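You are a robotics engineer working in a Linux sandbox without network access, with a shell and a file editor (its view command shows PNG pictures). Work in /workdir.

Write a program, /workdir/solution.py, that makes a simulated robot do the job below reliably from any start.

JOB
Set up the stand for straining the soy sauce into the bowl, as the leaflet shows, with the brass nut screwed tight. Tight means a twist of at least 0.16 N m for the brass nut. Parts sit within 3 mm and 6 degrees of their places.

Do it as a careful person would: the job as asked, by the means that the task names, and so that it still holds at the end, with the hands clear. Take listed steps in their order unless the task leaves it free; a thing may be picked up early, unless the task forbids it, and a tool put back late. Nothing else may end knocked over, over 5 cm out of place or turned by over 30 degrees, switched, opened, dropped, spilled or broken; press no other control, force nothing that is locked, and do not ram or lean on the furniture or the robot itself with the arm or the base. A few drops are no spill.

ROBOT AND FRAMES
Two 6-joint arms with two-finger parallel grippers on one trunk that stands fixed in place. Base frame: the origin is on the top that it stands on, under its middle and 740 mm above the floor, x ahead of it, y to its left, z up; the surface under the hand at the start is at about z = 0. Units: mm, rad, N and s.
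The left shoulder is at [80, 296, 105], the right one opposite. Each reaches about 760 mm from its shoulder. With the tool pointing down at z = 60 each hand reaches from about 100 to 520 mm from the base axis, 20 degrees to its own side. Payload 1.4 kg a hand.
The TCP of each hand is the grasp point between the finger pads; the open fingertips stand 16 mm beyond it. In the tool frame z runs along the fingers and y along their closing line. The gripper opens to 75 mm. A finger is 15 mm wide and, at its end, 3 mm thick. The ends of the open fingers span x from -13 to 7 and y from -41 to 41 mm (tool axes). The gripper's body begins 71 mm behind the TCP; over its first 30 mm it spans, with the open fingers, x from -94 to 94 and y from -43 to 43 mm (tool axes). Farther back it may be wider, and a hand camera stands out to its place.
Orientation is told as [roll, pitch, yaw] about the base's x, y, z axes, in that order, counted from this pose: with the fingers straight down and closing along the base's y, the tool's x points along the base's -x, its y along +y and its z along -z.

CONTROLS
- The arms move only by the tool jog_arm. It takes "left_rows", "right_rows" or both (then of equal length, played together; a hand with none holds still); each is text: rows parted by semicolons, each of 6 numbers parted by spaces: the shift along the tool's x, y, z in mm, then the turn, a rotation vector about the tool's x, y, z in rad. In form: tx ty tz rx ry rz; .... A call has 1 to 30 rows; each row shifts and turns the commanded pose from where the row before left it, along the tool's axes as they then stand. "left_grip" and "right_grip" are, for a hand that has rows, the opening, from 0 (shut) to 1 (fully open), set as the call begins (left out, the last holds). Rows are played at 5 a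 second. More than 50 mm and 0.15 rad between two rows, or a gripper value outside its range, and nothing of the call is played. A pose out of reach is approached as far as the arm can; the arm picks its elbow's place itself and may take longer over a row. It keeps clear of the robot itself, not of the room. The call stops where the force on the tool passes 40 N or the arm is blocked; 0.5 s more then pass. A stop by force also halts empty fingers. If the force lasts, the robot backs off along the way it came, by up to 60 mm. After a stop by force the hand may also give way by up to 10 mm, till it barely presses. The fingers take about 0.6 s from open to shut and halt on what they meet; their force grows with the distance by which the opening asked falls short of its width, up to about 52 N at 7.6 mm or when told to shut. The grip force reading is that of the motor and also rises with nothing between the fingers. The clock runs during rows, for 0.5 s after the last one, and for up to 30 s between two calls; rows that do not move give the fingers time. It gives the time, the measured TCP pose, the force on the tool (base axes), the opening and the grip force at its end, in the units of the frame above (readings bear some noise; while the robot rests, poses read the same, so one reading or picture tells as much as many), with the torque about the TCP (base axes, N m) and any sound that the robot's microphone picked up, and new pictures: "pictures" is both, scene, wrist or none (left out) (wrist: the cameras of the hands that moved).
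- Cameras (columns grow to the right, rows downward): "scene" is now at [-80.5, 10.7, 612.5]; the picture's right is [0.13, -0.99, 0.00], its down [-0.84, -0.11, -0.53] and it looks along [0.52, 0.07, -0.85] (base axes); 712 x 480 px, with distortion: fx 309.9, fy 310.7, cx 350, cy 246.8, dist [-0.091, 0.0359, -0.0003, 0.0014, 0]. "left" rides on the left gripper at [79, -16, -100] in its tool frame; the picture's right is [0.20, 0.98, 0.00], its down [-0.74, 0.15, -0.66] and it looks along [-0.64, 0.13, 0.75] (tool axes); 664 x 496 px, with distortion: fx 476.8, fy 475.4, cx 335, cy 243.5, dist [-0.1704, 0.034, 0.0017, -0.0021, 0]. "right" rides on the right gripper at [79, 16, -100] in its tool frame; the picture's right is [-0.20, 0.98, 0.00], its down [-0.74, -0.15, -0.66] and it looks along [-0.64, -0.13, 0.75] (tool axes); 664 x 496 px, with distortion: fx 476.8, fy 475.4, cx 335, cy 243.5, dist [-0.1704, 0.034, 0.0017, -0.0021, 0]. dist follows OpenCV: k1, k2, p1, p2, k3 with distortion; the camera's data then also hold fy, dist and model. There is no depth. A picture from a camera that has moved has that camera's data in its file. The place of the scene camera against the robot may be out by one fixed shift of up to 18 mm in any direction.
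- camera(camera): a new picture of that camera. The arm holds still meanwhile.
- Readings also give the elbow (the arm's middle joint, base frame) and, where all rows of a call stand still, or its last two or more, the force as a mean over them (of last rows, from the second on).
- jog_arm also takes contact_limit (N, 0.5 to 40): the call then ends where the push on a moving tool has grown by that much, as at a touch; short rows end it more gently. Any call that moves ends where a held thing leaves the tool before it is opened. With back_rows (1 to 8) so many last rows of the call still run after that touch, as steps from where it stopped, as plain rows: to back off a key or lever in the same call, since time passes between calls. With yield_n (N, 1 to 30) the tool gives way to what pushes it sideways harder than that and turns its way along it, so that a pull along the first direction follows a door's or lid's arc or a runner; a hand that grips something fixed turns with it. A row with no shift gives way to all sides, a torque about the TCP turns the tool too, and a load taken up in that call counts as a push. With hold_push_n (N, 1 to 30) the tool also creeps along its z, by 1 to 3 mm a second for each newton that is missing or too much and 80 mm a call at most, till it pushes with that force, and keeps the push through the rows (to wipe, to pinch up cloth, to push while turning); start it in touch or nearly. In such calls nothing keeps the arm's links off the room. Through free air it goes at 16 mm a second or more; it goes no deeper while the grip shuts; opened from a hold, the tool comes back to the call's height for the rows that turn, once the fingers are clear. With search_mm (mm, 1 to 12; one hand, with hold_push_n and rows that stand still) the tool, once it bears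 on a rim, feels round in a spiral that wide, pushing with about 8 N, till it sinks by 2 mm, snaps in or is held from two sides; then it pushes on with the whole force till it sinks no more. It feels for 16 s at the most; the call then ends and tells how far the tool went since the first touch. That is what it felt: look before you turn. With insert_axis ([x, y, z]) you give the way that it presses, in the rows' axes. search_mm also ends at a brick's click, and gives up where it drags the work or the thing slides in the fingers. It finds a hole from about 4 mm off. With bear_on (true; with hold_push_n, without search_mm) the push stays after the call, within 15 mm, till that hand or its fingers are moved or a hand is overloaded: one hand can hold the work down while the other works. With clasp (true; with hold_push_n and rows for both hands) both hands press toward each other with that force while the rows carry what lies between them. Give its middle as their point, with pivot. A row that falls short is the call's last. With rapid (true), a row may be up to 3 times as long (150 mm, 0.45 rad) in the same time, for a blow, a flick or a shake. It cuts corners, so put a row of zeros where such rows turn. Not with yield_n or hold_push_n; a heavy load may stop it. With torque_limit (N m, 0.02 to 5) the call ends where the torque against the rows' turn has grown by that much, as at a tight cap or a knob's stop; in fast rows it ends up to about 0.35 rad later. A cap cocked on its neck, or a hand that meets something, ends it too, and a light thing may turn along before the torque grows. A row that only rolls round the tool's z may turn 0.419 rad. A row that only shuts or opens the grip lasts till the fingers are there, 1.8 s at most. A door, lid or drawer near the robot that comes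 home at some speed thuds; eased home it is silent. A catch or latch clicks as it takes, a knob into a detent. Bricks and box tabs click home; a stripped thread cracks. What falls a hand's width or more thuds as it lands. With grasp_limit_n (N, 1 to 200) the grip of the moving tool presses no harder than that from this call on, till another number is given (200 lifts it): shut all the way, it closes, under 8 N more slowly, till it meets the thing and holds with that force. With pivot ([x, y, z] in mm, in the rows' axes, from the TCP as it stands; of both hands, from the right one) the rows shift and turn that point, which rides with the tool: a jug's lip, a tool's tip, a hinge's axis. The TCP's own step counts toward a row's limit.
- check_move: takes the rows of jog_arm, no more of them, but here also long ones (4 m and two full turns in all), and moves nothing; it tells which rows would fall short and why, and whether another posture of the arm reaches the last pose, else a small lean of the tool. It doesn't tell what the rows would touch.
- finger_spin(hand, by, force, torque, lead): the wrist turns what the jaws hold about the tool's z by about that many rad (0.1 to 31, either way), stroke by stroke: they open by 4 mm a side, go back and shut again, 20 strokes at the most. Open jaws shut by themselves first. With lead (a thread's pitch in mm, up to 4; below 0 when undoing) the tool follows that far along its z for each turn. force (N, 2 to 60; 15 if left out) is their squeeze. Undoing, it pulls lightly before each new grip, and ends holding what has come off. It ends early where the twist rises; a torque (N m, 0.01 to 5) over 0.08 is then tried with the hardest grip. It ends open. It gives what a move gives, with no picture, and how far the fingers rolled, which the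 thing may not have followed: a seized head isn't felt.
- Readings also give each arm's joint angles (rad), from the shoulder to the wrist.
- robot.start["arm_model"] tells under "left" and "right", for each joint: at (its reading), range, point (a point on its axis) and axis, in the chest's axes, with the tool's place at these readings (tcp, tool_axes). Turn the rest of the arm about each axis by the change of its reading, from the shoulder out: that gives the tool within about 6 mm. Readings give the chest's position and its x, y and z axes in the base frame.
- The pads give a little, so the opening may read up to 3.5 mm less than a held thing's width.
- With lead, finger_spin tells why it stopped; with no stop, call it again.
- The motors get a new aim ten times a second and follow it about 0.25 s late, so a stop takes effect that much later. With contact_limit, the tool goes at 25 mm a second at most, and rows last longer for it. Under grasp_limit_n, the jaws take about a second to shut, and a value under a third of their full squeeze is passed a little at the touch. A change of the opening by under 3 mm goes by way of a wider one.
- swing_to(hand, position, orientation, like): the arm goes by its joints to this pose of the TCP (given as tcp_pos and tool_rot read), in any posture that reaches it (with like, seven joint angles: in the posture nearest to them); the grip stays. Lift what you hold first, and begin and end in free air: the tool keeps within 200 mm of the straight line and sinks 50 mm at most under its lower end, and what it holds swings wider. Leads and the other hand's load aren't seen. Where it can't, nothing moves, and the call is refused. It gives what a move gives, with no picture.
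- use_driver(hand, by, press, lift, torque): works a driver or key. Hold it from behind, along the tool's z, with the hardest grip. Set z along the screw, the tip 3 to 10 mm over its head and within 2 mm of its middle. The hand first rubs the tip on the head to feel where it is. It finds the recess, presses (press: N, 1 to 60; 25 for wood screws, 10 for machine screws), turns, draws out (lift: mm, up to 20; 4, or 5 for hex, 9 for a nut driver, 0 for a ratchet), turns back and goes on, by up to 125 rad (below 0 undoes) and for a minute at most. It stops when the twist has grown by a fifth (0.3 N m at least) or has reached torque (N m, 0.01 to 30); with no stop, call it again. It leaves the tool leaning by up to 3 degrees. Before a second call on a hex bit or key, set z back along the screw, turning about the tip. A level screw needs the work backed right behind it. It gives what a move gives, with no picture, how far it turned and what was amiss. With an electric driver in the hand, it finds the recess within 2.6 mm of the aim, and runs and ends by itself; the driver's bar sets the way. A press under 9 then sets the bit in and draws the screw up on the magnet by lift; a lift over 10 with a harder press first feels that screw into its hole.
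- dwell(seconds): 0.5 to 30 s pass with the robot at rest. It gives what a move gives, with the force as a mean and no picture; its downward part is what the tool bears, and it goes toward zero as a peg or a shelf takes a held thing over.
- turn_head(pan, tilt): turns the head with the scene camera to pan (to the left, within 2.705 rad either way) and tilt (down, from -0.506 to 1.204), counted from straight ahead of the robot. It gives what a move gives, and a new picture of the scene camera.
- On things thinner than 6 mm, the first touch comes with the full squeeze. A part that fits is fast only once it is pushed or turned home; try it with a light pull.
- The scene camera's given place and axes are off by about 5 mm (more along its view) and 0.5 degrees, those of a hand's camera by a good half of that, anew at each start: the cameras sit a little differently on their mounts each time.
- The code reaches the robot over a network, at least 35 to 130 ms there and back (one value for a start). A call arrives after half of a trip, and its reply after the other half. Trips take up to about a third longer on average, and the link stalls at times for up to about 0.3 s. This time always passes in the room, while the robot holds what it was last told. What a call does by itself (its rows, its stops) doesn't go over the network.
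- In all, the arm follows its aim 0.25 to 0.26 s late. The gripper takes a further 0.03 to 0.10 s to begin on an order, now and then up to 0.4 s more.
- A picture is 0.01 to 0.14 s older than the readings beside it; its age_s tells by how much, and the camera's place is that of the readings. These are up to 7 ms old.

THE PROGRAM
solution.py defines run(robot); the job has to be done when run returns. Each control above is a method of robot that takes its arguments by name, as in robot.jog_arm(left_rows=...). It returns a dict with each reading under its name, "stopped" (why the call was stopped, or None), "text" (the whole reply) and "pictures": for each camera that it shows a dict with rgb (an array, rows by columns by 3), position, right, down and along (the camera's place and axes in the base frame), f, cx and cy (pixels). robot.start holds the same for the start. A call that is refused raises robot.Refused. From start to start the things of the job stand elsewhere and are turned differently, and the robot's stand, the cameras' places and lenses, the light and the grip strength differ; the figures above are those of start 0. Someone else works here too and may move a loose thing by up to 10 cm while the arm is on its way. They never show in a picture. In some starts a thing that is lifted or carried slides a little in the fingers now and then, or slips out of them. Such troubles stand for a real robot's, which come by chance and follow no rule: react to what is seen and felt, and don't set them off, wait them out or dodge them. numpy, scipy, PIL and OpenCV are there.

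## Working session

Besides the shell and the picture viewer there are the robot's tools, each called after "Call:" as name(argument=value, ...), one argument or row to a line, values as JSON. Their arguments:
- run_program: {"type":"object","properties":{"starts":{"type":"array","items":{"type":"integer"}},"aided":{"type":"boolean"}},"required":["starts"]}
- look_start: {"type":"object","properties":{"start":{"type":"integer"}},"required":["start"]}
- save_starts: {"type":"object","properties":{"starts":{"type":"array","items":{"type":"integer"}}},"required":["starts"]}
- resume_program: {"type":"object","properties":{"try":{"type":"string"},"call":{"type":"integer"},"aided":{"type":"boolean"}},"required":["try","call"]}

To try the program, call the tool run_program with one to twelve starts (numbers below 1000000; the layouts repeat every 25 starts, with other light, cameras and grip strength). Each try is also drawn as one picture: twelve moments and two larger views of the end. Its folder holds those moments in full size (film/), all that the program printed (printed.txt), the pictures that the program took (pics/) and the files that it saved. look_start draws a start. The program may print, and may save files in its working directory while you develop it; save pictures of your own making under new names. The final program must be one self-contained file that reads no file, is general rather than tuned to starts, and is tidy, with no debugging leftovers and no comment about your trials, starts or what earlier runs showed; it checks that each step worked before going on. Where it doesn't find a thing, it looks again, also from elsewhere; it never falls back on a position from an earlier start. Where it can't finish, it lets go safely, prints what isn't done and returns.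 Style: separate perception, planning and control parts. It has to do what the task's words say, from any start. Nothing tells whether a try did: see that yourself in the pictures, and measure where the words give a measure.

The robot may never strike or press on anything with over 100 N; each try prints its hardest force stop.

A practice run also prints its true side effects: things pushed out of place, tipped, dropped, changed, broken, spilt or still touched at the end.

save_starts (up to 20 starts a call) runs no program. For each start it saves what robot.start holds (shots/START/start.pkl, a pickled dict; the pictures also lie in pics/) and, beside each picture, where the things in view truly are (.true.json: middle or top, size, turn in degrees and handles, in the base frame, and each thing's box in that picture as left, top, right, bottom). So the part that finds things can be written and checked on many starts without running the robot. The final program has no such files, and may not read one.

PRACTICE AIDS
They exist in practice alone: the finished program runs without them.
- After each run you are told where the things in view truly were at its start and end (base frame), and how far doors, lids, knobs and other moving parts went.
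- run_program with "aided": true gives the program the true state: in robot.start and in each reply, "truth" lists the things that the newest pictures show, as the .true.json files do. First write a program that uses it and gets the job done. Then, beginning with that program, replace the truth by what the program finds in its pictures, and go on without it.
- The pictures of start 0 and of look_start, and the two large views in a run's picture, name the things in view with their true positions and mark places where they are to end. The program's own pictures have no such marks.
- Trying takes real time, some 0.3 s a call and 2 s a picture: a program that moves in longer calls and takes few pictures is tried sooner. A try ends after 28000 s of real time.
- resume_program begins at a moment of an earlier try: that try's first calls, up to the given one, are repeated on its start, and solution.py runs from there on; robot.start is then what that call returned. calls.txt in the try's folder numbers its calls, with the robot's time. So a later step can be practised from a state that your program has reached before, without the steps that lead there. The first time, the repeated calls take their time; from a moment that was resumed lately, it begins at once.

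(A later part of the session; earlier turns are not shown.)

View /workdir/view/m1.png

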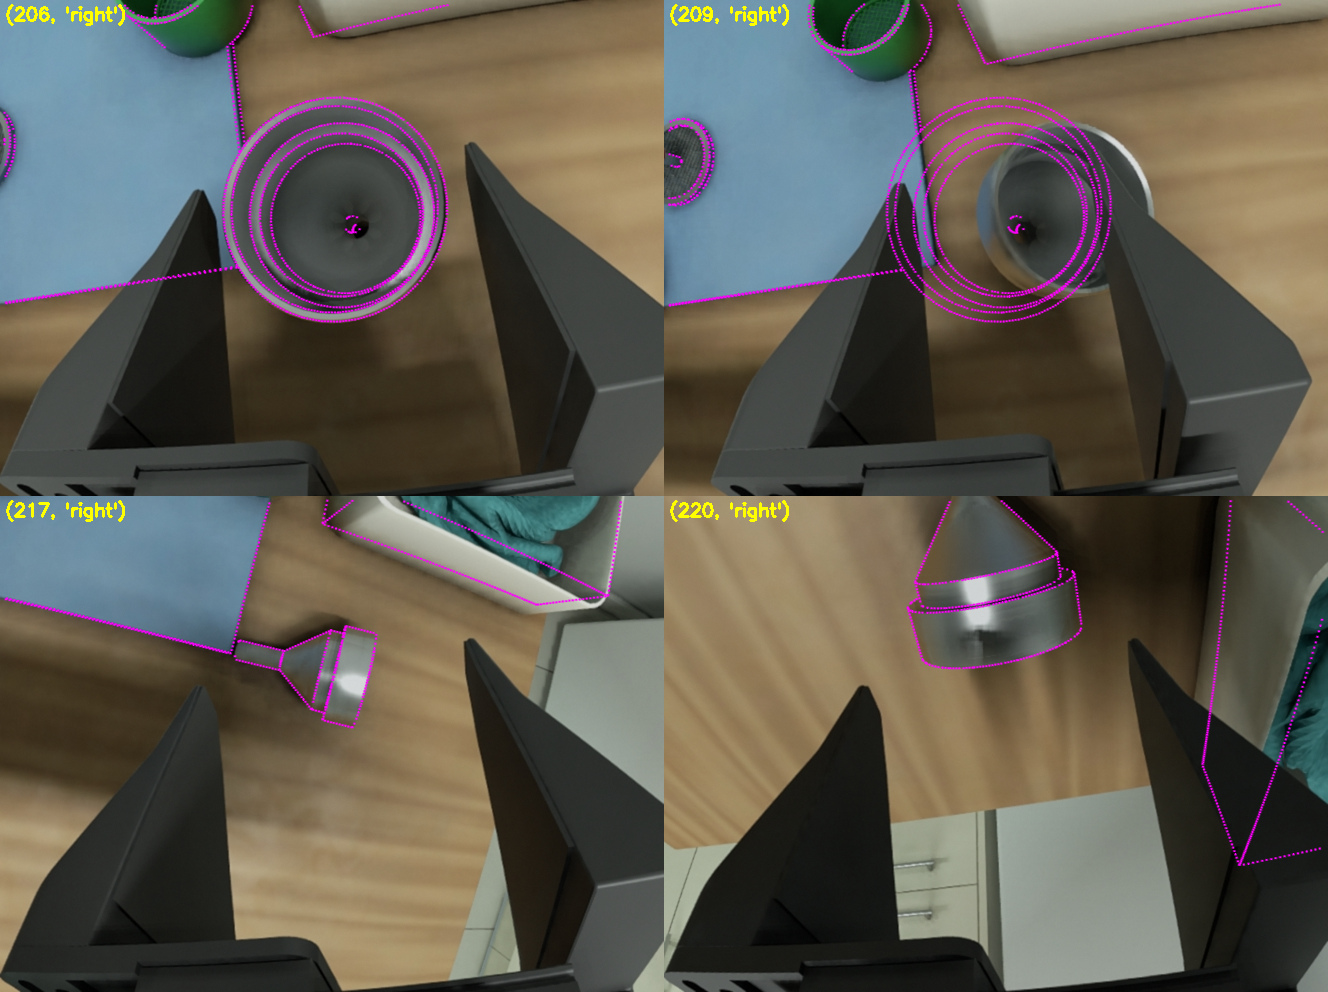

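```bash
cd /workdir; ls; ls src dev; wc -l src/*; cat src/42_plans.py
```

```text
build.py
dev
pics
runs
shots
solution.py
src
start0
view
dev:
ba.py
ba0.pkl
ba1.pkl
basic.py
calls.py
d.py
ed.py
err.py
err2.py
fing.pkl
fing.py
k0.py
leaf.py
load0.py
log.txt
mkres.py
mont.py
odd.sh
rec.pkl
refit.py
shapes.py
show.py
sol.py
t_18.py
t_206.py
t_5.py
t_bowl.py
t_bowl2.py
t_bowl3.py
t_col.py
t_creep.py
t_creep2.py
t_cup.py
t_ekf.py
t_find.py
t_find2.py
t_fr.py
t_fr2.py
t_fr3.py
t_g2.py
t_g3.py
t_g4.py
t_guard.py
t_hd.py
t_kin.py
t_nr.py
t_or.py
t_plan.py
t_play.py
t_play2.py
t_play_load.py
t_rd.py
t_short.py
t_sp.py
t_sp2.py
t_st.py
t_sup.py
t_white.py
tru.py
vis.py
x_a.py
x_ck.py
x_ctl.py
x_dev.py
x_f.py
x_guard.py
x_n.py
x_play.py
x_r.py
x_t.py
zoom.py

src:
00_head.py
10_geometry.py
20_robot.py
25_kit.py
30_view.py
32_fit.py
34_belief.py
36_world.py
38_find.py
40_room.py
42_plans.py
50_control.py
60_scout.py
62_porter.py
64_fitting.py
66_screwing.py
70_job.py
    22 src/00_head.py
   263 src/10_geometry.py
   152 src/20_robot.py
   149 src/25_kit.py
   154 src/30_view.py
   143 src/32_fit.py
   170 src/34_belief.py
   200 src/36_world.py
   167 src/38_find.py
   181 src/40_room.py
   221 src/42_plans.py
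   235 src/50_control.py
   182 src/60_scout.py
   153 src/62_porter.py
   114 src/64_fitting.py
    86 src/66_screwing.py
   152 src/70_job.py
  2744 total
# =============================================================================
# Planning: grips, regrasps and viewpoints
# =============================================================================

STAND_OFF = 50.0                                                # the straight way in and out along the fingers
JAW_ROOM = 18.0                                                 # opening beyond a part's width
LIFT = 30.0                                                     # the straight way up from the table
PAD_POINTS = [(-4.0, 0.0, 0.0), (-1.0, 5.0, 0.2), (1.5, 10.0, 0.8)]   # x and z on the pad, and their cost
REGRASP_COST, GUARD_COST, FAILURE_COST = 20.0, 24.0, 8.0


def opening_for(kind):
    return min(kind.width + JAW_ROOM, FULL_OPENING)


@lru_cache(maxsize=None)
def grips_for(kind):
    """Tool poses in a part's axes at which only the pads touch it, and the cost of each."""
    leans = np.radians([*range(-165, -24, 15), *range(-24, 90, 6), *range(90, 181, 15)])
    leans = leans[abs(leans) <= kind.lean]
    pad_x, pad_z, pad_costs = np.array(PAD_POINTS).T
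    grips = products(kind.pinches, turn(Y, -leans), DOWN, shift(-pad_x, 0, -pad_z))
    costs = np.tile(pad_costs * (0.5 + (kind.width / 28) ** 2), len(grips) // len(pad_costs))
    part = [Obstacle.of_solid(kind.solid, np.eye(4))]
    for opening, back, needed in [(kind.width + 6, 0, 1.0)] + [(opening_for(kind), back, 4.0) for back in (0, 20)]:
        centres, radii = hand_spheres(None, round(opening))
        gaps = np.concatenate([gaps_to(part, apply(some, centres - back * UP), radii, 5.0)
                               for some in np.array_split(grips, 1 + len(grips) // 500)])
        grips, costs = grips[gaps > needed], costs[gaps > needed]
    return grips, costs


def hold_costs(room, kind, tools, rise, held=False):
    """The cost of holding a part at each tool pose, with the way in, the way out and a straight rise.

    For a part that is held already, the reserves of room and of reach may be used up.
    """
    shape, tools = tools.shape[:-2], tools.reshape(-1, 4, 4)
    least_gap, leeway = (-1.0, JOINT_LEEWAY) if held else (2.0, 0.0)
    wide, shut = opening_for(kind), kind.width
    ways = [(0, 0, wide), (0, STAND_OFF, wide), (rise, 0, shut), (0, 0, shut), (0, STAND_OFF / 2, wide)]
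    ways += [(height, 0, shut) for height in np.linspace(0, rise, int(rise / 35) + 2)[1:-1]]
    alive, costs, gaps = np.nonzero(tools[:, 2, 2] < 0.2)[0], np.zeros(len(tools)), np.full(len(tools), np.inf)
    for up, back, _ in ways[:3]:
        costs[alive] += strain(room.postures(shift(0, 0, up) @ tools[alive] @ shift(0, 0, -back)), leeway) / 3
        alive = alive[np.isfinite(costs[alive])]
    for up, back, opening in ways:
        if not len(alive):
            break
        postures = room.postures(shift(0, 0, up) @ tools[alive] @ shift(0, 0, -back))
        gaps[alive] = np.minimum(gaps[alive], room.gaps(postures, opening))
        alive = alive[gaps[alive] > least_gap]
    result = np.full(len(tools), np.inf)
    if len(alive):
        guarded = ramp(room.guard_gaps(room.postures(tools[alive]), wide, 12.0), 12, 0)
        result[alive] = costs[alive] + 4 * np.exp(-gaps[alive] / 3.5) + GUARD_COST * guarded
    return result.reshape(shape)


@dataclass
class Stop:
    """A pose to which a part may be taken, and what it still costs to get it from there to its seat."""
    pose: np.ndarray
    rise: float
    value: float = 0.0


class Transfer:
    """The cheapest way to bring a part to its seat: straight, or by setting it down and taking it anew."""

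    def __init__(self, world, part, seat, rise, failed):
        """Poses of the tool that have failed before are avoided where there are others."""
        self.world, self.part, self.kind, self.failed = world, part, part.kind, failed
        self.rooms = {side: Room(world, arm, [part], alone=True) for side, arm in world.arms.items()}
        self.grips, self.grip_costs = grips_for(self.kind)
        self.seat = Stop(seat, rise)
        self.stops, self.spare = [self.seat], spare_poses(world, part)
        self.onward = {side: self.costs_at(side, self.seat, self.grips).min(1) for side in SIDES}

    def costs_at(self, side, stop, grips, held=False):
        """Costs by grip and by symmetry of the part."""
        tools = stop.pose @ self.kind.symmetry @ grips[:, None]
        likeness = sum(np.exp(-(norm(apply(tools - tool, HAND_MARKS)).max(-1) / 70) ** 2) for tool in self.failed)
        return hold_costs(self.rooms[side], self.kind, tools, stop.rise, held) + FAILURE_COST * likeness

    def best_pick(self, stop):
        """The cost, the side and the tool pose of the best way to take the part on from a stop."""
        choices = [(np.inf, "", None)]
        for side, onward in self.onward.items():
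            useful = np.isfinite(onward)
            if useful.any():
                costs = self.costs_at(side, stop, self.grips[useful]) + (onward + self.grip_costs)[useful, None]
                grip, turned = np.unravel_index(costs.argmin(), costs.shape)
                choices.append((costs.min(), side, stop.pose @ self.kind.symmetry[turned] @ self.grips[useful][grip]))
        return min(choices, key=lambda choice: choice[0])

    def widen(self, favoured):
        """Allow the part to be set down in some more places.  Returns False when there are no more.

        Only some grips are tried there, first those that are favoured for each side.
        """
        poses = next(self.spare, None)
        if poses is None:
            return False
        stops = [Stop(pose, LIFT) for pose in poses]
        for stop in stops:
            stop.value = REGRASP_COST + self.best_pick(stop)[0]
        stops = [stop for stop in stops if np.isfinite(stop.value)]
        for side, marks in favoured.items():
            onward, some = self.onward[side], np.argsort(RANDOM.random(len(self.grips)) - marks)[:400]
            for stop in stops:
                onward[some] = np.minimum(onward[some], self.costs_at(side, stop, self.grips[some]).min(1) + stop.value)
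        self.stops += stops
        return True

    def pick(self, rise):
        """The side and the tool pose with which to take the part where it lies."""
        here = Stop(self.part.pose(), rise)
        cost, side, tool = self.best_pick(here)
        if cost >= REGRASP_COST:
            possible = {each: np.isfinite(self.costs_at(each, here, self.grips)).any(1) for each in SIDES}
            while cost >= (np.inf if self.stops[1:] else REGRASP_COST) and self.widen(possible):
                cost, side, tool = self.best_pick(here)
        if not np.isfinite(cost):
            raise Setback("no way was found to take it up")
        return side, tool

    def destination(self, side):
        """The stop to go to with the part as it is held, and the part's pose there."""
        grip = inverse(self.part.relative())[None]
        while True:
            for stop in sorted(self.stops, key=lambda stop: stop.value):
                costs = self.costs_at(side, stop, grip, held=True)[0]
                if np.isfinite(costs.min()):
                    return stop, stop.pose @ self.kind.symmetry[costs.argmin()]
            if not self.widen(dict.fromkeys(SIDES, 0)):
                raise Setback("no place was found to take it to")


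def clearing_height(world, part):
    """How far a part must rise straight up to be free of the table and of what is round it."""
    heights = np.arange(0.0, 140.0, 4.0)
    room = Room(world, world.arms["left"], [part], alone=True)
    clouds = apply(shift(0, 0, heights) @ part.pose(), part.solid.cloud)
    return heights[room.gaps_of(clouds, np.zeros(clouds.shape[1]), 8.0) < 6].max(initial=-12) + 12


def clear_places(world, part):
    """Level places with room round them, best first, spread over the part of the table that the arms reach."""
    heights = world.top_at(TABLE_GRID).reshape(TABLE_SHAPE).astype(np.float32)
    free = (world.is_open(TABLE_GRID, [part]) & (world.table_depth > 20)).reshape(TABLE_SHAPE) & (heights < BASE_HEIGHT)
    level = cv2.morphologyEx(heights, cv2.MORPH_GRADIENT, np.ones((3, 3))) == 0
    space, flat = (8 * cv2.distanceTransform(mask.astype(np.uint8), cv2.DIST_L2, 3).ravel() for mask in (free, level))
    radius = min(part.solid.radius, 45)
    marks = np.minimum(space - radius, 50) + 0.3 * np.minimum(flat, 90) - 0.15 * norm((TABLE_GRID - (330, 0)) * (1.5, 0.6))
    marks[(flat < radius + 4) | (space < radius + 15) | (TABLE_GRID[:, 0] > 470)] = -np.inf
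    places = []
    while len(places) < 16 and np.isfinite(marks.max()):
        places.append(shift(*TABLE_GRID[marks.argmax()], heights.ravel()[marks.argmax()]))
        marks[norm(TABLE_GRID - places[-1][:2, 3]) < 80] = -np.inf
    return places


def spare_poses(world, part):
    """Batches of poses in which a part could be set down safely: first the usual way, then in other ways."""
    places, room = clear_places(world, part), Room(world, world.arms["left"], [part], alone=True)
    for group, first in itertools.product(part.kind.resting_poses[not part.kind.stands:], range(0, len(places), 4)):
        poses = products(places[first:first + 4], group[RANDOM.integers(2) if len(group) > 1 else 0::2])
        clouds = apply(poses, part.solid.cloud)
        tops = world.top_at(clouds[..., :2].reshape(-1, 2)).reshape(len(poses), -1)
        gaps = gaps_to(room.obstacles, clouds + 16 * UP, np.zeros(clouds.shape[1]), 16.0)
        yield poses[(np.ptp(tops, axis=1) == 0) & (gaps > 14)]


def best_stroke(world, part, seat):
    """The side, the grip and the headings with which a part on its seat is best turned clockwise."""
    grips, grip_costs = grips_for(part.kind)
    steps, choices = -np.arange(72) * np.pi / 36, []
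    for side, arm in world.arms.items():
        room = Room(world, arm, [part], alone=True)
        worst = costs = hold_costs(room, part.kind, seat @ turn(Z, steps) @ grips[:, None], 10.0) + grip_costs[:, None]
        for length in range(1, 20):
            worst = np.maximum(worst, np.roll(costs, -length, 1))
            grip, first = np.unravel_index(worst.argmin(), worst.shape)
            choices.append((worst.min() + 60 / length, side, grips[grip], steps[first] + steps[:length + 1]))
    cost, *stroke = min(choices, key=lambda choice: choice[0])
    if not np.isfinite(cost):
        raise Setback("no way was found to turn it")
    return stroke


def viewpoints(room, target, distance, elevation, unlike=()):
    """Postures, best first, in which a hand's camera has a clear view of a point.

    The wished distance and elevation are met where the arm can; so is the wish to look
    across some directions.
    """
    azimuths, elevations, ranges, rolls = (axis.ravel() for axis in np.meshgrid(
        np.arange(24) * np.pi / 12, np.radians([6, 15, 25, 35, 45, 55, 68]),
        distance * np.array([0.85, 1, 1.25, 1.6]), np.radians([0, 30, -30, 60, -60, 90, -90])))
    sights = shift(*target) @ turn(Z, azimuths) @ turn(Y, elevations + np.pi / 2)
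    cameras = sights @ shift(0, 0, -ranges) @ turn(Z, rolls - np.pi / 2) @ turn(X, -0.16)
    postures = room.postures(cameras @ inverse(room.arm.lens()))
    costs = (0.4 * strain(postures) + 4 * np.log(ranges / distance) ** 2 + 2.5 * (elevations - elevation) ** 2
             + 0.1 * norm(np.nan_to_num(postures) - room.arm.posture) + 0.15 * RANDOM.random(len(ranges)))
    for direction in unlike:
        costs += 3 * (sights[:, :3, 2] @ direction) ** 4
    order = np.argsort(costs)[:min(400, np.isfinite(costs).sum())]
    rays = apply(sights[order], np.linspace(-45, -0.75 * distance, 12)[:, None] * UP)
    costs[order] += 0.25 * (14 - room.gaps_of(rays, np.zeros(12), 14.0))
    order = order[room.gaps(postures[order], FULL_OPENING, enough=31.0) > 30]
    return [(costs[index], postures[index]) for index in sorted(order, key=lambda index: costs[index])]


def sweep_spots(world, first):
    """Spots that between them cover the part of the table within reach, the nearest to a given one first."""
    spots = TABLE_GRID[(world.table_depth > 40) & (TABLE_GRID[:, 0] > 90) & (TABLE_GRID[:, 0] < 560)]
    spots = spots[np.argsort(norm(spots - first))]
    while len(spots):
        yield spots[0]
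        spots = spots[norm(spots - spots[0]) > 200]
```

```bash
cd /workdir; cat src/40_room.py; cat dev/t_206.py
```

```text
# =============================================================================
# Planning: free space and routes
# =============================================================================

JOINT_REACH_LOW = np.array([-2.0, -1.2, 0.52, -1.465, -1.35, -1.87])
JOINT_REACH_HIGH = np.array([2.0, 1.95, 2.9, 1.465, 1.35, 1.87])
JOINT_LEEWAY = np.array([0.1, 0.1, 0.12, 0.03, 0.1, 0.1])   # kept in reserve, since no part is held quite as planned
ROUTE_GAP, ARM_MARGIN, GUARD_MARGIN = 18.0, 8.0, 10.0
HAND_MARKS = np.array([(0.0, 0, 10), (80, 0, -100), (-44, 0, -166)])   # points by which a hand's travel is measured


@dataclass
class Obstacle:
    low: np.ndarray
    high: np.ndarray
    distance: object

    @classmethod
    def of_solid(cls, solid, pose, margin=0.0):
        corners, back = apply(pose, solid.corners), inverse(pose)
        return cls(corners.min(0) - margin, corners.max(0) + margin,
                   lambda points: solid.distance(apply(back, points)) - margin)

    @classmethod
    def of_capsule(cls, start, end, radius):
        start, end = np.array(start, float), np.array(end, float)
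        return cls(np.minimum(start, end) - radius, np.maximum(start, end) + radius,
                   lambda points: segment_distance(points, start, end) - radius)

    @classmethod
    def of_spheres(cls, centres, radii):
        def distance(points):
            return np.min([norm(points - centre) - radius for centre, radius in zip(centres, radii)], 0)

        return cls((centres - radii[:, None]).min(0), (centres + radii[:, None]).max(0), distance)


def gaps_to(obstacles, points, radii, enough):
    """For each set of spheres, the gap to the nearest obstacle; gaps beyond enough are not told apart."""
    gaps = np.full(len(points), float(enough))
    points, reach = np.ascontiguousarray(np.moveaxis(points, 2, 0), np.float32), np.float32(radii + enough)
    low, high = points - reach, points + reach
    lowest, highest = low.min(2).T, high.max(2).T
    for obstacle in obstacles:
        near = np.nonzero((lowest < obstacle.high).all(1) & (highest > obstacle.low).all(1) & (gaps > -15))[0]
        within = (low[:, near] < obstacle.high[:, None, None]) & (high[:, near] > obstacle.low[:, None, None])
        rows, columns = np.nonzero(within.all(0))
        if len(rows):
            np.minimum.at(gaps, near[rows], obstacle.distance(points[:, near[rows], columns].T) - radii[columns])
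    return gaps


def arm_obstacles(arm, links, margin):
    """An arm with its links at some poses."""
    centres, radii = arm_spheres(arm.side, links, arm.opening)
    groups = [slice(0, 7), slice(7, len(LINK_RADII)), np.nonzero(radii[len(LINK_RADII):] > 5)[0] + len(LINK_RADII)]
    fingers = apply(links[5] @ WRIST_TO_TOOL, np.array([(x, y * (arm.opening / 2 + 5), z) for y in (-1, 1)
                                                        for x, z in [(-3, 4), (-14, -22), (-15, -48), (-50, -48)]]))
    return ([Obstacle.of_spheres(centres[group], radii[group] + margin) for group in groups]
            + [Obstacle.of_spheres(fingers, np.tile([13.0, 23.0, 26.0, 26.0], 2) + margin)])


def strain(postures, leeway=0.0):
    """How awkward postures are: near the ends of the joints, or far out.  Infinite where out of reach."""
    margins = np.minimum(postures - JOINT_REACH_LOW, JOINT_REACH_HIGH - postures)
    wrist = (UPPER_ARM * np.sin(postures[..., 1]) - FOREARM_RISE * np.cos(postures[..., 1] + postures[..., 2])
             + FOREARM * np.sin(postures[..., 1] + postures[..., 2]))
    costs = (np.exp(-np.maximum(margins, 0) / 0.12).sum(-1) + 0.3 * postures[..., 4] ** 2 + 0.08 * postures[..., 5] ** 2
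             + (wrist / 450) ** 2 + np.exp(-wrist / 40))
    return np.where((margins > -leeway).all(-1) & (wrist > -10), costs, np.inf)


class Room:
    """What one arm has to keep clear of: things where they truly are, and the robot as its own guard reckons it."""

    def __init__(self, world, arm, skip=(), alone=False, ahead=()):
        """Some things may be skipped; the other arm may count as parked, or as going on to more poses of its tool."""
        self.arm, self.base, self.bends = arm, arm.base(), arm.bends(arm.posture)
        self.doubt = 24.0 * 0.3 ** arm.looks
        other = next(each for each in world.arms.values() if each is not arm)
        feet = [shift(*foot[:2, 3], 0) for foot in ARM_FEET.values()]
        mast = [Obstacle.of_capsule(*capsule) for capsule in MAST]
        self.obstacles = mast + [Obstacle.of_solid(FOOT, foot) for foot in feet]
        self.obstacles += [Obstacle.of_solid(body.solid, body.pose(), 0 if body.trusted else 8) for body in world.bodies
                           if body not in skip and body.carrier not in world.arms.values()]
        self.guarded = [Obstacle.of_solid(GUARDED_FOOT, foot, GUARD_MARGIN) for foot in feet]
        self.guarded += [Obstacle.of_solid(GUARDED_MAST, np.eye(4), GUARD_MARGIN), mast[1]]
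        for posture in [PARKED] if alone else [other.posture, *map(other.posture_for, ahead)]:
            links = other.links(posture)
            self.obstacles += arm_obstacles(other, links, ARM_MARGIN)
            self.guarded += arm_obstacles(other, ARM_FEET[other.side] @ link_poses(posture), GUARD_MARGIN)
            if other.load and not alone:
                self.obstacles.append(Obstacle.of_solid(other.load.solid, links[5] @ WRIST_TO_TOOL @ other.load.relative()))

    def postures(self, tools):
        return solve_joints(inverse(self.base) @ tools) - self.bends

    def tools(self, postures):
        return self.base @ tool_pose(postures + self.bends)

    def gaps_of(self, points, radii, enough):
        """For each set of spheres, the gap to the table or the nearest obstacle."""
        gaps = gaps_to(self.obstacles, points, radii, enough + self.doubt)
        return np.minimum(gaps, (points[..., 2] - radii).min(1)) - self.doubt

    def gaps(self, postures, opening, cargo=np.zeros((0, 3)), enough=12.0):
        """The gap that the arm, its hand and some carried points (tool axes) leave in each posture."""
        if len(postures) > 600:
            return np.concatenate([self.gaps(chunk, opening, cargo, enough) for chunk in np.array_split(postures, 2)])
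        links = self.base @ link_poses(postures + self.bends)
        points, radii = arm_spheres(self.arm.side, links, opening)
        moving = np.r_[LINK_INDEX > 1, np.ones(len(radii) - len(LINK_INDEX), bool)]
        gaps = self.gaps_of(np.concatenate([points[:, moving], apply(links[:, 5] @ WRIST_TO_TOOL, cargo)], 1),
                            np.r_[radii[moving], np.zeros(len(cargo))], enough)
        return np.minimum(gaps, self.guard_gaps(postures, opening, enough))

    def guard_gaps(self, postures, opening, enough):
        """The gap that each posture leaves to where the robot would stop the arm."""
        links = ARM_FEET[self.arm.side] @ link_poses(postures)
        points, radii = arm_spheres(self.arm.side, links, opening)
        hand = np.array([index for index in range(len(LINK_RADII), len(radii)) if radii[index] > 5 or index % 3 == 0])
        own = segment_distance(points[:, hand], links[:, 1, None, :3, 3], links[:, 2, None, :3, 3]) - radii[hand]
        moving = np.r_[np.nonzero(LINK_INDEX > 1)[0], hand]
        return np.minimum(gaps_to(self.guarded, points[:, moving], radii[moving], enough), own.min(1) - 39)

    def route(self, goal):
        """Corners of a short joint path to a posture, found in a road map whose edges are checked on demand."""
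        arm, start = self.arm, self.arm.posture
        cargo = apply(arm.load.relative(), arm.load.solid.cloud) if arm.load else np.zeros((0, 3))

        def gaps(postures):
            return self.gaps(postures, arm.opening, cargo, ROUTE_GAP)

        ends = np.array([start, goal])
        end_gaps, end_marks = gaps(ends) - 2.5, self.marks(ends)

        def is_free(postures):
            away = norm(self.marks(postures)[:, None] - end_marks).max(2)
            return gaps(postures) >= np.minimum((end_gaps + 0.12 * np.maximum(away - 15, 0)).min(1), ROUTE_GAP - 0.1)

        def edge_is_free(a, b):
            length = norm(np.diff(self.marks(np.linspace(a, b, 6)), axis=0)).max(1).sum()
            return is_free(np.linspace(a, b, 2 + int(length / 7))).all()

        if edge_is_free(start, goal):
            return ends
        for count in (60, 0, 200):
            nodes = self.waypoints(ends, count)
            nodes = np.vstack([ends, nodes[is_free(nodes)]])
            marks = self.marks(nodes)
            lengths = norm(marks[:, None] - marks).mean(2) + 40 * norm(nodes[:, None] - nodes) + 30
            lengths[0, 1] = lengths[1, 0] = np.inf
            checked = np.zeros(lengths.shape, bool)
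            for _ in range(200 + 2 * count):
                total, previous = dijkstra(lengths, indices=1, return_predecessors=True)
                if not np.isfinite(total[0]):
                    break
                path = [0]
                while path[-1] != 1:
                    path.append(previous[path[-1]])
                for a, b in zip(path, path[1:]):
                    if not (checked[a, b] or edge_is_free(nodes[a], nodes[b])):
                        lengths[a, b] = lengths[b, a] = np.inf
                        break
                    checked[a, b] = checked[b, a] = True
                else:
                    return nodes[path]
        raise Setback(f"no free route for the {arm.side} arm")

    def marks(self, postures):
        return apply(self.tools(postures), HAND_MARKS)

    def waypoints(self, ends, count):
        """Postures that may lead round obstacles: the ends backed off or raised, and others between them."""
        tools = self.tools(ends)
        eased = [shift(0, 0, rise) @ tools @ shift(0, 0, -back) for rise in (0, 40, 90, 160) for back in (0, 50, 110)]
        eased = self.postures(np.concatenate(eased[1:]))
        eased = np.vstack([eased[np.isfinite(strain(eased))], PARKED, [(end[0], *PARKED[1:]) for end in ends]])
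        pairs = np.vstack([ends, eased])[RANDOM.integers(len(eased) + 2, size=(2, count))]
        mixed = pairs[0] + (pairs[1] - pairs[0]) * RANDOM.random((count, 1)) + RANDOM.normal(size=(count, 6)) * 0.18
        return np.vstack([eased, np.clip(mixed, JOINT_REACH_LOW, JOINT_REACH_HIGH)])
from t_cup import *
class Rb:
    Refused=Exception
run=rundir(sys.argv[1]); R=load(run+'/rec.pkl')
r=[r for r in R if r['k']=='reg' and r['pic'][0]==int(sys.argv[2])][-1]; c=pickle.load(open(run+f'/ck_{sys.argv[3]}.pkl','rb'))
st=next(s for s in STEPS if s.part==sys.argv[4])
for it in range(4):
    W=World(); B={}
    for k,p in r['bodies']: B[k]=W.add(KK[k]); B[k].put(None,p,spread(1,.01)); B[k].trusted=k not in('tub','leaflet')
    for s in STEPS[:STEPS.index(st)]: B[s.part].put(B[s.host],inverse(B[s.host].pose())@B[s.part].pose(),spread(1,.01))
    for a in W.arms.values(): a.note(PARKED.copy(),np.zeros(6),75); a.looks=9
    W.table_depth=c['depth']; t0=time.time()
    for k,a in W.arms.items():
        for blk in (a.foot,a.offsets,a.flex): W.belief.mean[blk]=c['mean'][blk]
    T=Transfer(W,B[st.part],B[st.host].pose()@st.seat,st.travel+HOVER,[]); here=Stop(B[st.part].pose(),LIFT)
    if not it: print(len(T.grips),{e:int(np.isfinite(T.costs_at(e,here,T.grips)).any(1).sum()) for e in SIDES})
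    try: side,tool=T.pick(LIFT); print(side,T.best_pick(here)[0],len(T.stops),time.time()-t0)
    except Setback as e: print(e,time.time()-t0)
```

```bash
cd /workdir; cat src/62_porter.py
```

```text
# =============================================================================
# The job: taking up, carrying and setting down
# =============================================================================

GRIP_FORCE = 28.0
EMPTY = 1.5                                         # the most that jaws read when shut on nothing
GRASPED = spread((2, 0.4, 2), (0.04, 0.06, 0.04))   # how far closing fingers may move a part (tool axes)
SLIDE = spread((4, 0.1, 4), (0.02, 0.1, 0.02))      # how far it may slide between them later
SWINGS = turn(Y, np.array([0, 0.25, -0.25, 0.5, -0.5, 0.8, -0.8]))


def slid_poses(arm, part):
    """Poses in the fingers to which a part may have swung or sunk."""
    downward = -arm.pose()[2, :3] * (1, 0, 1)
    return products(shift(*np.outer(downward, (0, 10, 20))), SWINGS, part.relative())


class Porter:
    """Takes parts up, carries them and sets them down, watching all the while."""

    def __init__(self, scout):
        self.scout, self.rig, self.world, self.things = scout, scout.rig, scout.world, scout.things
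        self.failed = []   # poses of a tool at which the present step has gone wrong

    @contextmanager
    def trying(self, tool):
        """Remember a pose of the tool if what is done there fails."""
        try:
            yield
        except Setback:
            self.failed.append(tool)
            raise

    def holder(self, part):
        """The hand that holds a part, if any."""
        return next((hand for hand in self.rig.hands.values() if hand.arm.load is part), None)

    def grasp(self, hand, part, off_centre):
        """Shut the fingers on a part that stands so far off their middle."""
        relative = shift(0, -off_centre, 0) @ inverse(hand.arm.pose()) @ part.pose()
        hand.close(GRIP_FORCE)
        if not max(part.kind.width - 4.5, EMPTY) < hand.arm.opening < part.kind.width + 4:
            part.trusted = False
            hand.set_opening(opening_for(part.kind))
            raise Setback("the fingers did not close on it")
        part.put(hand.arm, relative, carried(inverse(relative), GRASPED), carried(inverse(relative), SLIDE))
        hand.take_load(part)

    def let_go(self, hand, carrier):
        """Open the fingers and draw them back; the part stays about where it is."""
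        part, pose = hand.arm.load, hand.arm.load.pose()
        hand.take_load(None)
        part.put(carrier, pose if carrier is None else inverse(carrier.pose()) @ pose, resting_spread(part.kind, pose))
        hand.relax()
        hand.set_opening(opening_for(part.kind))
        with suppress(Setback):
            hand.glide(hand.arm.pose() @ shift(0, 0, -STAND_OFF), 70.0)

    def measure_hold(self, hand, cameras):
        """Measure anew how a part lies in the fingers.  Returns False where the pictures don't bear it out."""
        part, supports = hand.arm.load, []
        if hand.arm.opening < EMPTY:
            raise Setback("it has left the fingers")
        part.loosen(0.06)
        for side in cameras:
            view, verdict = self.scout.look(side)
            if part in verdict:
                supports.append(verdict[part])
                if verdict[part] < 0.55 and self.world.relocate(
                        view, part, slid_poses(hand.arm, part), part.slip, max(0.6, verdict[part] + 0.15)):
                    supports.append(1.0)
        return max(supports, default=1.0) >= SEEN

    def check_hold(self, hand, cameras=None):
        if not self.measure_hold(hand, cameras or [hand.side]):
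            raise Setback("it has moved too far in the fingers")

    def pick(self, part, transfer):
        """Take a part from where it lies.  Returns the hand."""
        rise = max(LIFT, clearing_height(self.world, part))
        try:
            side, tool = transfer.pick(rise)
        except Setback:
            part.trusted = False
            raise
        hand = self.rig.hands[side]
        self.rig.park(self.rig.other(hand))
        with self.trying(tool):
            self.grasp(hand, part, self.reach(hand, part, tool))
            hand.glide(shift(0, 0, rise) @ hand.arm.pose())
            self.check_hold(hand)
        return hand

    def reach(self, hand, part, tool):
        """Bring the open fingers round a part.  Returns how far it stands off their middle."""
        grip = inverse(part.pose()) @ tool
        hand.set_opening(opening_for(part.kind))
        self.rig.go(hand, hand.arm.posture_for(tool @ shift(0, 0, -STAND_OFF)))
        for back in (20.0, 0.0, 0.0):
            before = part.pose()
            if self.scout.look(hand.side)[1].get(part, 1.0) < BELIED or norm((part.pose() - before)[:3, 3]) > 10:
                part.trusted = False
                raise Setback("it is not where it was")
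            tool = part.pose() @ grip @ shift(0, 0, -back)
            if norm((tool - hand.arm.pose())[:3, 3]) > 4:
                hand.glide(tool)
            hand.trim(tool, np.zeros(3), 1.2 if back == 0 else 3.0)
        return (inverse(hand.arm.pose()) @ tool)[1, 3]

    def carry(self, hand, pose):
        """Take a held part through free air to a pose."""
        self.rig.go(hand, hand.arm.posture_for(pose @ inverse(hand.arm.load.relative())))

    def set_down(self, hand, pose):
        """Stand a held part on a flat top."""
        part = hand.arm.load
        self.carry(hand, shift(0, 0, LIFT) @ pose)
        self.measure_hold(hand, [hand.side])
        tool = pose @ inverse(part.relative())
        hand.glide(shift(0, 0, 6) @ tool)
        hand.trim(shift(0, 0, 6) @ tool, np.zeros(3), 2.5)
        hand.glide(shift(0, 0, -1.5) @ tool, 15.0, free=False)
        self.let_go(hand, None)
        part.trusted = self.scout.look(hand.side)[1].get(part, 0.0) >= 0.6

    def put_aside(self, hand):
        """Set a held part down wherever there is room for it, to be looked at anew."""
        part = hand.arm.load
        room = Room(self.world, hand.arm, [part], alone=True)
        self.rig.park(self.rig.other(hand))
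        for batch in spare_poses(self.world, part):
            poses = products(batch, part.kind.symmetry)
            costs = hold_costs(room, part.kind, poses @ inverse(part.relative()), LIFT, held=True)
            if np.isfinite(costs).any():
                self.set_down(hand, poses[costs.argmin()])
                part.trusted = False
                return
        raise Setback("there is no place to set it down")

    def bring(self, part, seat, rise):
        """Get a part into a hand that can reach its seat.  Returns the hand, and the part's pose on the seat."""
        for _ in range(4):
            hand = self.holder(part)
            if not hand:
                self.scout.clear_doubts(part)
            transfer = Transfer(self.world, part, seat, rise, self.failed)
            hand = hand or self.pick(part, transfer)
            stop, pose = transfer.destination(hand.side)
            if stop is transfer.seat:
                return hand, pose
            with self.trying(pose @ inverse(part.relative())):
                self.set_down(hand, pose)
        raise Setback("no grip brought it to its seat")
```

```bash
cd /workdir; cat src/70_job.py src/64_fitting.py
```

```text
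# =============================================================================
# The job: the leaflet's steps
# =============================================================================

TRIES = 7


class Assembler:
    """Works through the leaflet, checks each step and sets right what goes wrong."""

    def __init__(self, robot):
        self.world = World()
        self.rig = Rig(robot, self.world)
        self.scout = Scout(self.rig)
        self.porter = Porter(self.scout)
        self.things = self.scout.things

    def seat_error(self, step):
        """The step from a part's seat to where it is, about the edge that bears; its symmetry is allowed for."""
        part = self.things[step.part]
        errors = to_step(inverse(self.things[step.host].pose() @ step.bearing)
                         @ part.pose() @ part.kind.symmetry @ shift(0, 0, step.mouth))
        return errors[norm(errors[:, 3:]).argmin()] * (1, 1, 1, 1, 1, part.kind.symmetry is not ROUND)

    def sits(self, step):
        error = self.seat_error(step)
        return (norm(error[:2]) < step.play[0] + 2.5 and abs(error[2]) < 1.8
                and norm(error[3:5]) < 0.05 and abs(error[5]) < 0.085)

    def views_of_seat(self, step, cameras):
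        """The cameras that stand ready, then some more that are brought to look from other sides."""
        yield from cameras
        unlike = [self.world.arms[side].camera()[:3, 2] for side in cameras]
        for _ in range(2):
            hand = self.scout.aim((self.things[step.host].pose() @ step.bearing)[:3, 3], 200.0, 0.45, unlike)
            if hand:
                unlike.append(hand.arm.camera()[:3, 2])
                yield hand.side

    def check_seat(self, step, cameras):
        """Make sure by pictures that a part sits on its seat, and from then on believe it held there."""
        part, host, about = self.things[step.part], self.things[step.host], shift(0, 0, step.mouth)
        part.put(host, part.relative(), carried(about, spread(3, 0.07)))
        part.trusted, support, oriented = True, 0.0, False
        for count, side in enumerate(self.views_of_seat(step, cameras), 1):
            view, verdict = self.scout.look(side)
            support = max(support, verdict.get(part, 0.0))
            oriented = oriented or self.world.orient(view, part)
            if count >= len(cameras) and support >= SEEN and oriented and self.sits(step):
                sideways, tilt, heading = step.play
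                play = carried(about, spread((sideways, sideways, 0.2), (tilt, tilt, heading)))
                part.put(host, step.seat @ turn(Z, self.seat_error(step)[5]), play / 2, play)
                self.world.register(view, [part])
                return
        error = self.seat_error(step)
        self.scout.lose(step.part)
        raise Setback(f"it seems {norm(error[:3]):.1f} mm and {np.degrees(norm(error[3:])):.0f} degrees off its seat")

    def seek_on_seat(self, step):
        """Look whether a missing part is on its seat, hangs over it or lies askew in it."""
        part, host, about = self.things[step.part], self.things[step.host], shift(0, 0, step.mouth)
        candidates = np.concatenate([
            shift(0, 0, np.arange(0, step.travel + 4, 6)) @ step.seat,
            products(step.seat, ROUND if step.kind.handle else PLAIN),
            *(products(step.bearing @ shift(0, 0, 3 + 20 * tilt), circle(8) @ turn(Y, tilt) @ inverse(circle(8)),
                       inverse(about)) for tilt in (0.15, 0.35, 0.6) if step.host != "post")])
        middle = (host.pose() @ step.bearing)[:3, 3] + step.travel / 3 * UP
        unlike, before = [], part.pose()
        for _ in range(2):
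            seer = self.scout.aim(middle, 200.0 + step.travel, 0.5, unlike)
            if not seer:
                break
            view = self.scout.look(seer.side)[0]
            unlike.append(view.source.camera()[:3, 2])
            if part.trusted:
                return
            part.put(host, step.seat, spread(3, 0.06))
            part.trusted = (self.world.relocate(view, part, candidates, carried(about, spread(3, 0.07)), 0.65)
                            and self.world.orient(view, part))
            if not part.trusted:
                self.scout.note(step.part, part.kind, before)

    def recover(self, step, regrasp):
        """After a setback, bring a part that was in a hand to a state from which the step can begin anew."""
        part = self.things[step.part]
        hand = self.porter.holder(part)
        if not hand:
            return
        hand.close(GRIP_FORCE)
        if hand.arm.opening < EMPTY:
            self.porter.let_go(hand, None)
            return self.scout.lose(step.part)
        held = self.porter.measure_hold(hand, [hand.side])
        hand.glide(shift(0, 0, clearing_height(self.world, part)) @ hand.arm.pose())
        if regrasp or not held:
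            self.porter.put_aside(hand)

    def is_placed(self, step):
        """Whether a part is believed to be on its seat or, if it has a thread, on that."""
        if self.things[step.part].carrier is not self.things[step.host]:
            return False
        return self.sits(step) or (step.thread > 0 and norm(self.seat_error(step)[:3]) < step.thread + 4)

    def fit(self, step):
        """One try at a step."""
        part, host, cameras = self.things[step.part], self.things[step.host], []
        if not self.is_placed(step):
            hand, pose = self.porter.bring(part, host.pose() @ step.seat, step.travel + HOVER)
            insertion = Insertion(self.porter, hand, step, pose)
            with self.porter.trying(insertion.tool_at(0)):
                insertion.run()
            cameras = insertion.cameras
        if step.thread:
            screwing = Screwing(self.scout, step)
            screwing.run()
            cameras = [screwing.hand.side]
        self.check_seat(step, cameras)

    def complete(self, step):
        """Try a step till it has worked."""
        self.porter.failed.clear()
        for attempt in range(TRIES):
            try:
                self.recover(step, regrasp=attempt % 2 == 0)
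                if attempt and not self.things[step.part].trusted and norm(self.seat_error(step)[:2]) < 120:
                    self.seek_on_seat(step)
                return self.fit(step)
            except Setback as setback:
                print(f"{step.part}: {setback}")
        raise Setback(f"the {step.part} could not be fitted")

    def withdraw(self, step):
        """Set down what is held, and take both hands clear."""
        for _ in range(3):
            with suppress(Setback):
                self.recover(step, regrasp=True)
        for hand in list(self.rig.hands.values()) * 2:
            with suppress(Setback):
                self.rig.park(hand)


def run(robot):
    assembler, left = Assembler(robot), list(STEPS)
    try:
        assembler.rig.unfold()
        assembler.scout.survey()
        while left:
            assembler.complete(left[0])
            left.pop(0)
    except Setback as setback:
        print(f"Stopped: {setback}.  Not done: {', '.join(step.part for step in left)}.")
    assembler.withdraw((left or STEPS)[0])
# =============================================================================
# The job: fitting a part
# =============================================================================

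HOVER = 14.0   # the height over the mouth of a seat to which a part is carried
NUDGES = [(0, 0), (0, 0), (1.5, 0), (-1.5, 0), (0, 1.5), (0, -1.5)]
LIGHT_PUSHES, FIRM_PUSHES = (0.8, 2.5), (2.5, 4.5, 7.0)


class Insertion:
    """Lowers a held part onto its seat, under the eyes of the other hand's camera."""

    def __init__(self, porter, hand, step, pose):
        self.porter, self.hand, self.step = porter, hand, step
        self.part, self.host = hand.arm.load, porter.things[step.host]
        self.seat = inverse(self.host.pose()) @ pose
        self.cameras = [hand.side]
        self.last_drop = np.clip(0.3 * step.travel, 2.2, 6.0)   # where a fingertip meets the stand first

    def tool_at(self, height, nudge=(0, 0)):
        return self.host.pose() @ shift(*nudge, height) @ self.seat @ inverse(self.part.relative())

    @property
    def tip(self):
        """The middle of the edge that touches first, in tool axes."""
        return (self.part.relative() @ inverse(self.seat) @ self.step.bearing)[:3, 3]

    @property
    def place(self):
        """Where that point is from its place on the seat, in the host's axes."""
        return (inverse(self.host.pose()) @ self.hand.arm.pose() @ shift(*self.tip) - self.step.bearing)[:3, 3]

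    @property
    def height(self):
        return self.place[2]

    def ahead(self):
        """Poses of the tool that the other arm has to leave free."""
        return [self.tool_at(self.step.travel / 2), self.tool_at(0), self.tool_at(0) @ shift(0, 0, -STAND_OFF)]

    def watch(self):
        self.porter.check_hold(self.hand, self.cameras)

    def approach(self):
        """Carry the part over its seat, and have it looked at there from two sides."""
        self.porter.carry(self.hand, self.tool_at(self.step.travel + HOVER) @ self.part.relative())
        self.watch()
        witness, arm = self.porter.rig.other(self.hand), self.hand.arm
        mouth = (self.host.pose() @ self.step.bearing)[:3, 3] + self.step.travel * UP
        unlike = [arm.pose()[:3, 1]]
        witness.set_opening(FULL_OPENING)
        for _ in range(2):
            found = self.porter.scout.aim(mouth, 220.0, 0.3, unlike, [witness], self.ahead())
            self.cameras = [self.hand.side] + [witness.side] * bool(found)
            self.porter.measure_hold(self.hand, self.cameras[1:])
            unlike = [witness.arm.camera()[:3, 2], arm.camera()[:3, 2]]

    def line_up(self, nudge):
        """Bring the part just over the mouth of its seat, again and again till it comes to rest in line."""
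        if self.height < self.step.travel + 2:
            self.hand.glide(self.tool_at(self.step.travel + 8), 25.0, free=False)
        for height in (8.0, 4.0, 4.0, 4.0):
            self.hand.swoop(self.tool_at(self.step.travel + height, nudge), self.tip, 10.0)
            self.watch()
            if height < 5 and norm(self.place[:2] - nudge) < 0.6 + 0.3 * self.step.play[0]:
                return

    def ease_to(self, height, slack, pushes):
        """Ease the part down where it has stuck short of a height.  Returns whether it got within some slack of it."""
        self.watch()
        for push in pushes:
            if self.height < height + slack:
                break
            self.wiggle(self.tool_at(max(self.height - 2, height)), push)
            self.watch()
            if self.height > height + slack + 4:
                self.hand.glide(self.tool_at(max(self.height - 20, height)), 20.0, free=False)
        return self.height < height + slack

    def lower_to(self, height, slack, pushes):
        self.hand.glide(self.tool_at(height), 10.0 + 0.6 * abs(self.height - height), free=False)
        return self.ease_to(height, slack, pushes)

    def wiggle(self, tool, push):
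        """Bear down gently while feeling round in a widening and narrowing spiral, and twisting a little."""
        phases = np.arange(1, 25) / 24
        radii, angles = 3.0 * np.sin(np.pi * phases) ** 0.7, 6 * np.pi * phases
        tip = shift(*(tool @ shift(*self.tip))[:3, 3])
        twist = 0.0 if self.part.kind.symmetry is ROUND else 0.05
        twists = tip @ turn(Z, twist * np.sin(4 * np.pi * phases)) @ inverse(tip)
        tools = shift(radii * np.cos(angles), radii * np.sin(angles), 0) @ twists @ tool
        self.hand.follow(self.hand.arm.posture_for(tools), force=-push * UP, free=False)
        self.hand.relax()

    def enter(self, nudge):
        """Go just into the mouth.  Returns whether the part went in."""
        depth = min(7.0, 0.5 * self.step.travel)
        self.hand.swoop(self.tool_at(self.step.travel - depth, nudge), self.tip, depth + 8, free=False)
        return self.ease_to(self.step.travel - depth, max(depth - 3.5, 2.0), LIGHT_PUSHES)

    def drive_home(self):
        """Go by stages to a little beyond the seat.  Returns whether the part got there, or near enough to settle."""
        stages = np.linspace(self.height, 0, 2 + int(self.height / 45))[1:-1]
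        if not all(self.lower_to(height, 12.0, FIRM_PUSHES) for height in stages):
            return False
        return self.lower_to(-1.0, 2.5, FIRM_PUSHES[:2]) or self.ease_to(-1.0, 1 + self.last_drop, FIRM_PUSHES[1:])

    def run(self):
        self.approach()
        for nudge in NUDGES:
            self.line_up(nudge)
            if self.enter(nudge) and (self.step.thread or self.drive_home()):
                return self.porter.let_go(self.hand, self.host)
        raise Setback("it would not go onto its seat")
```

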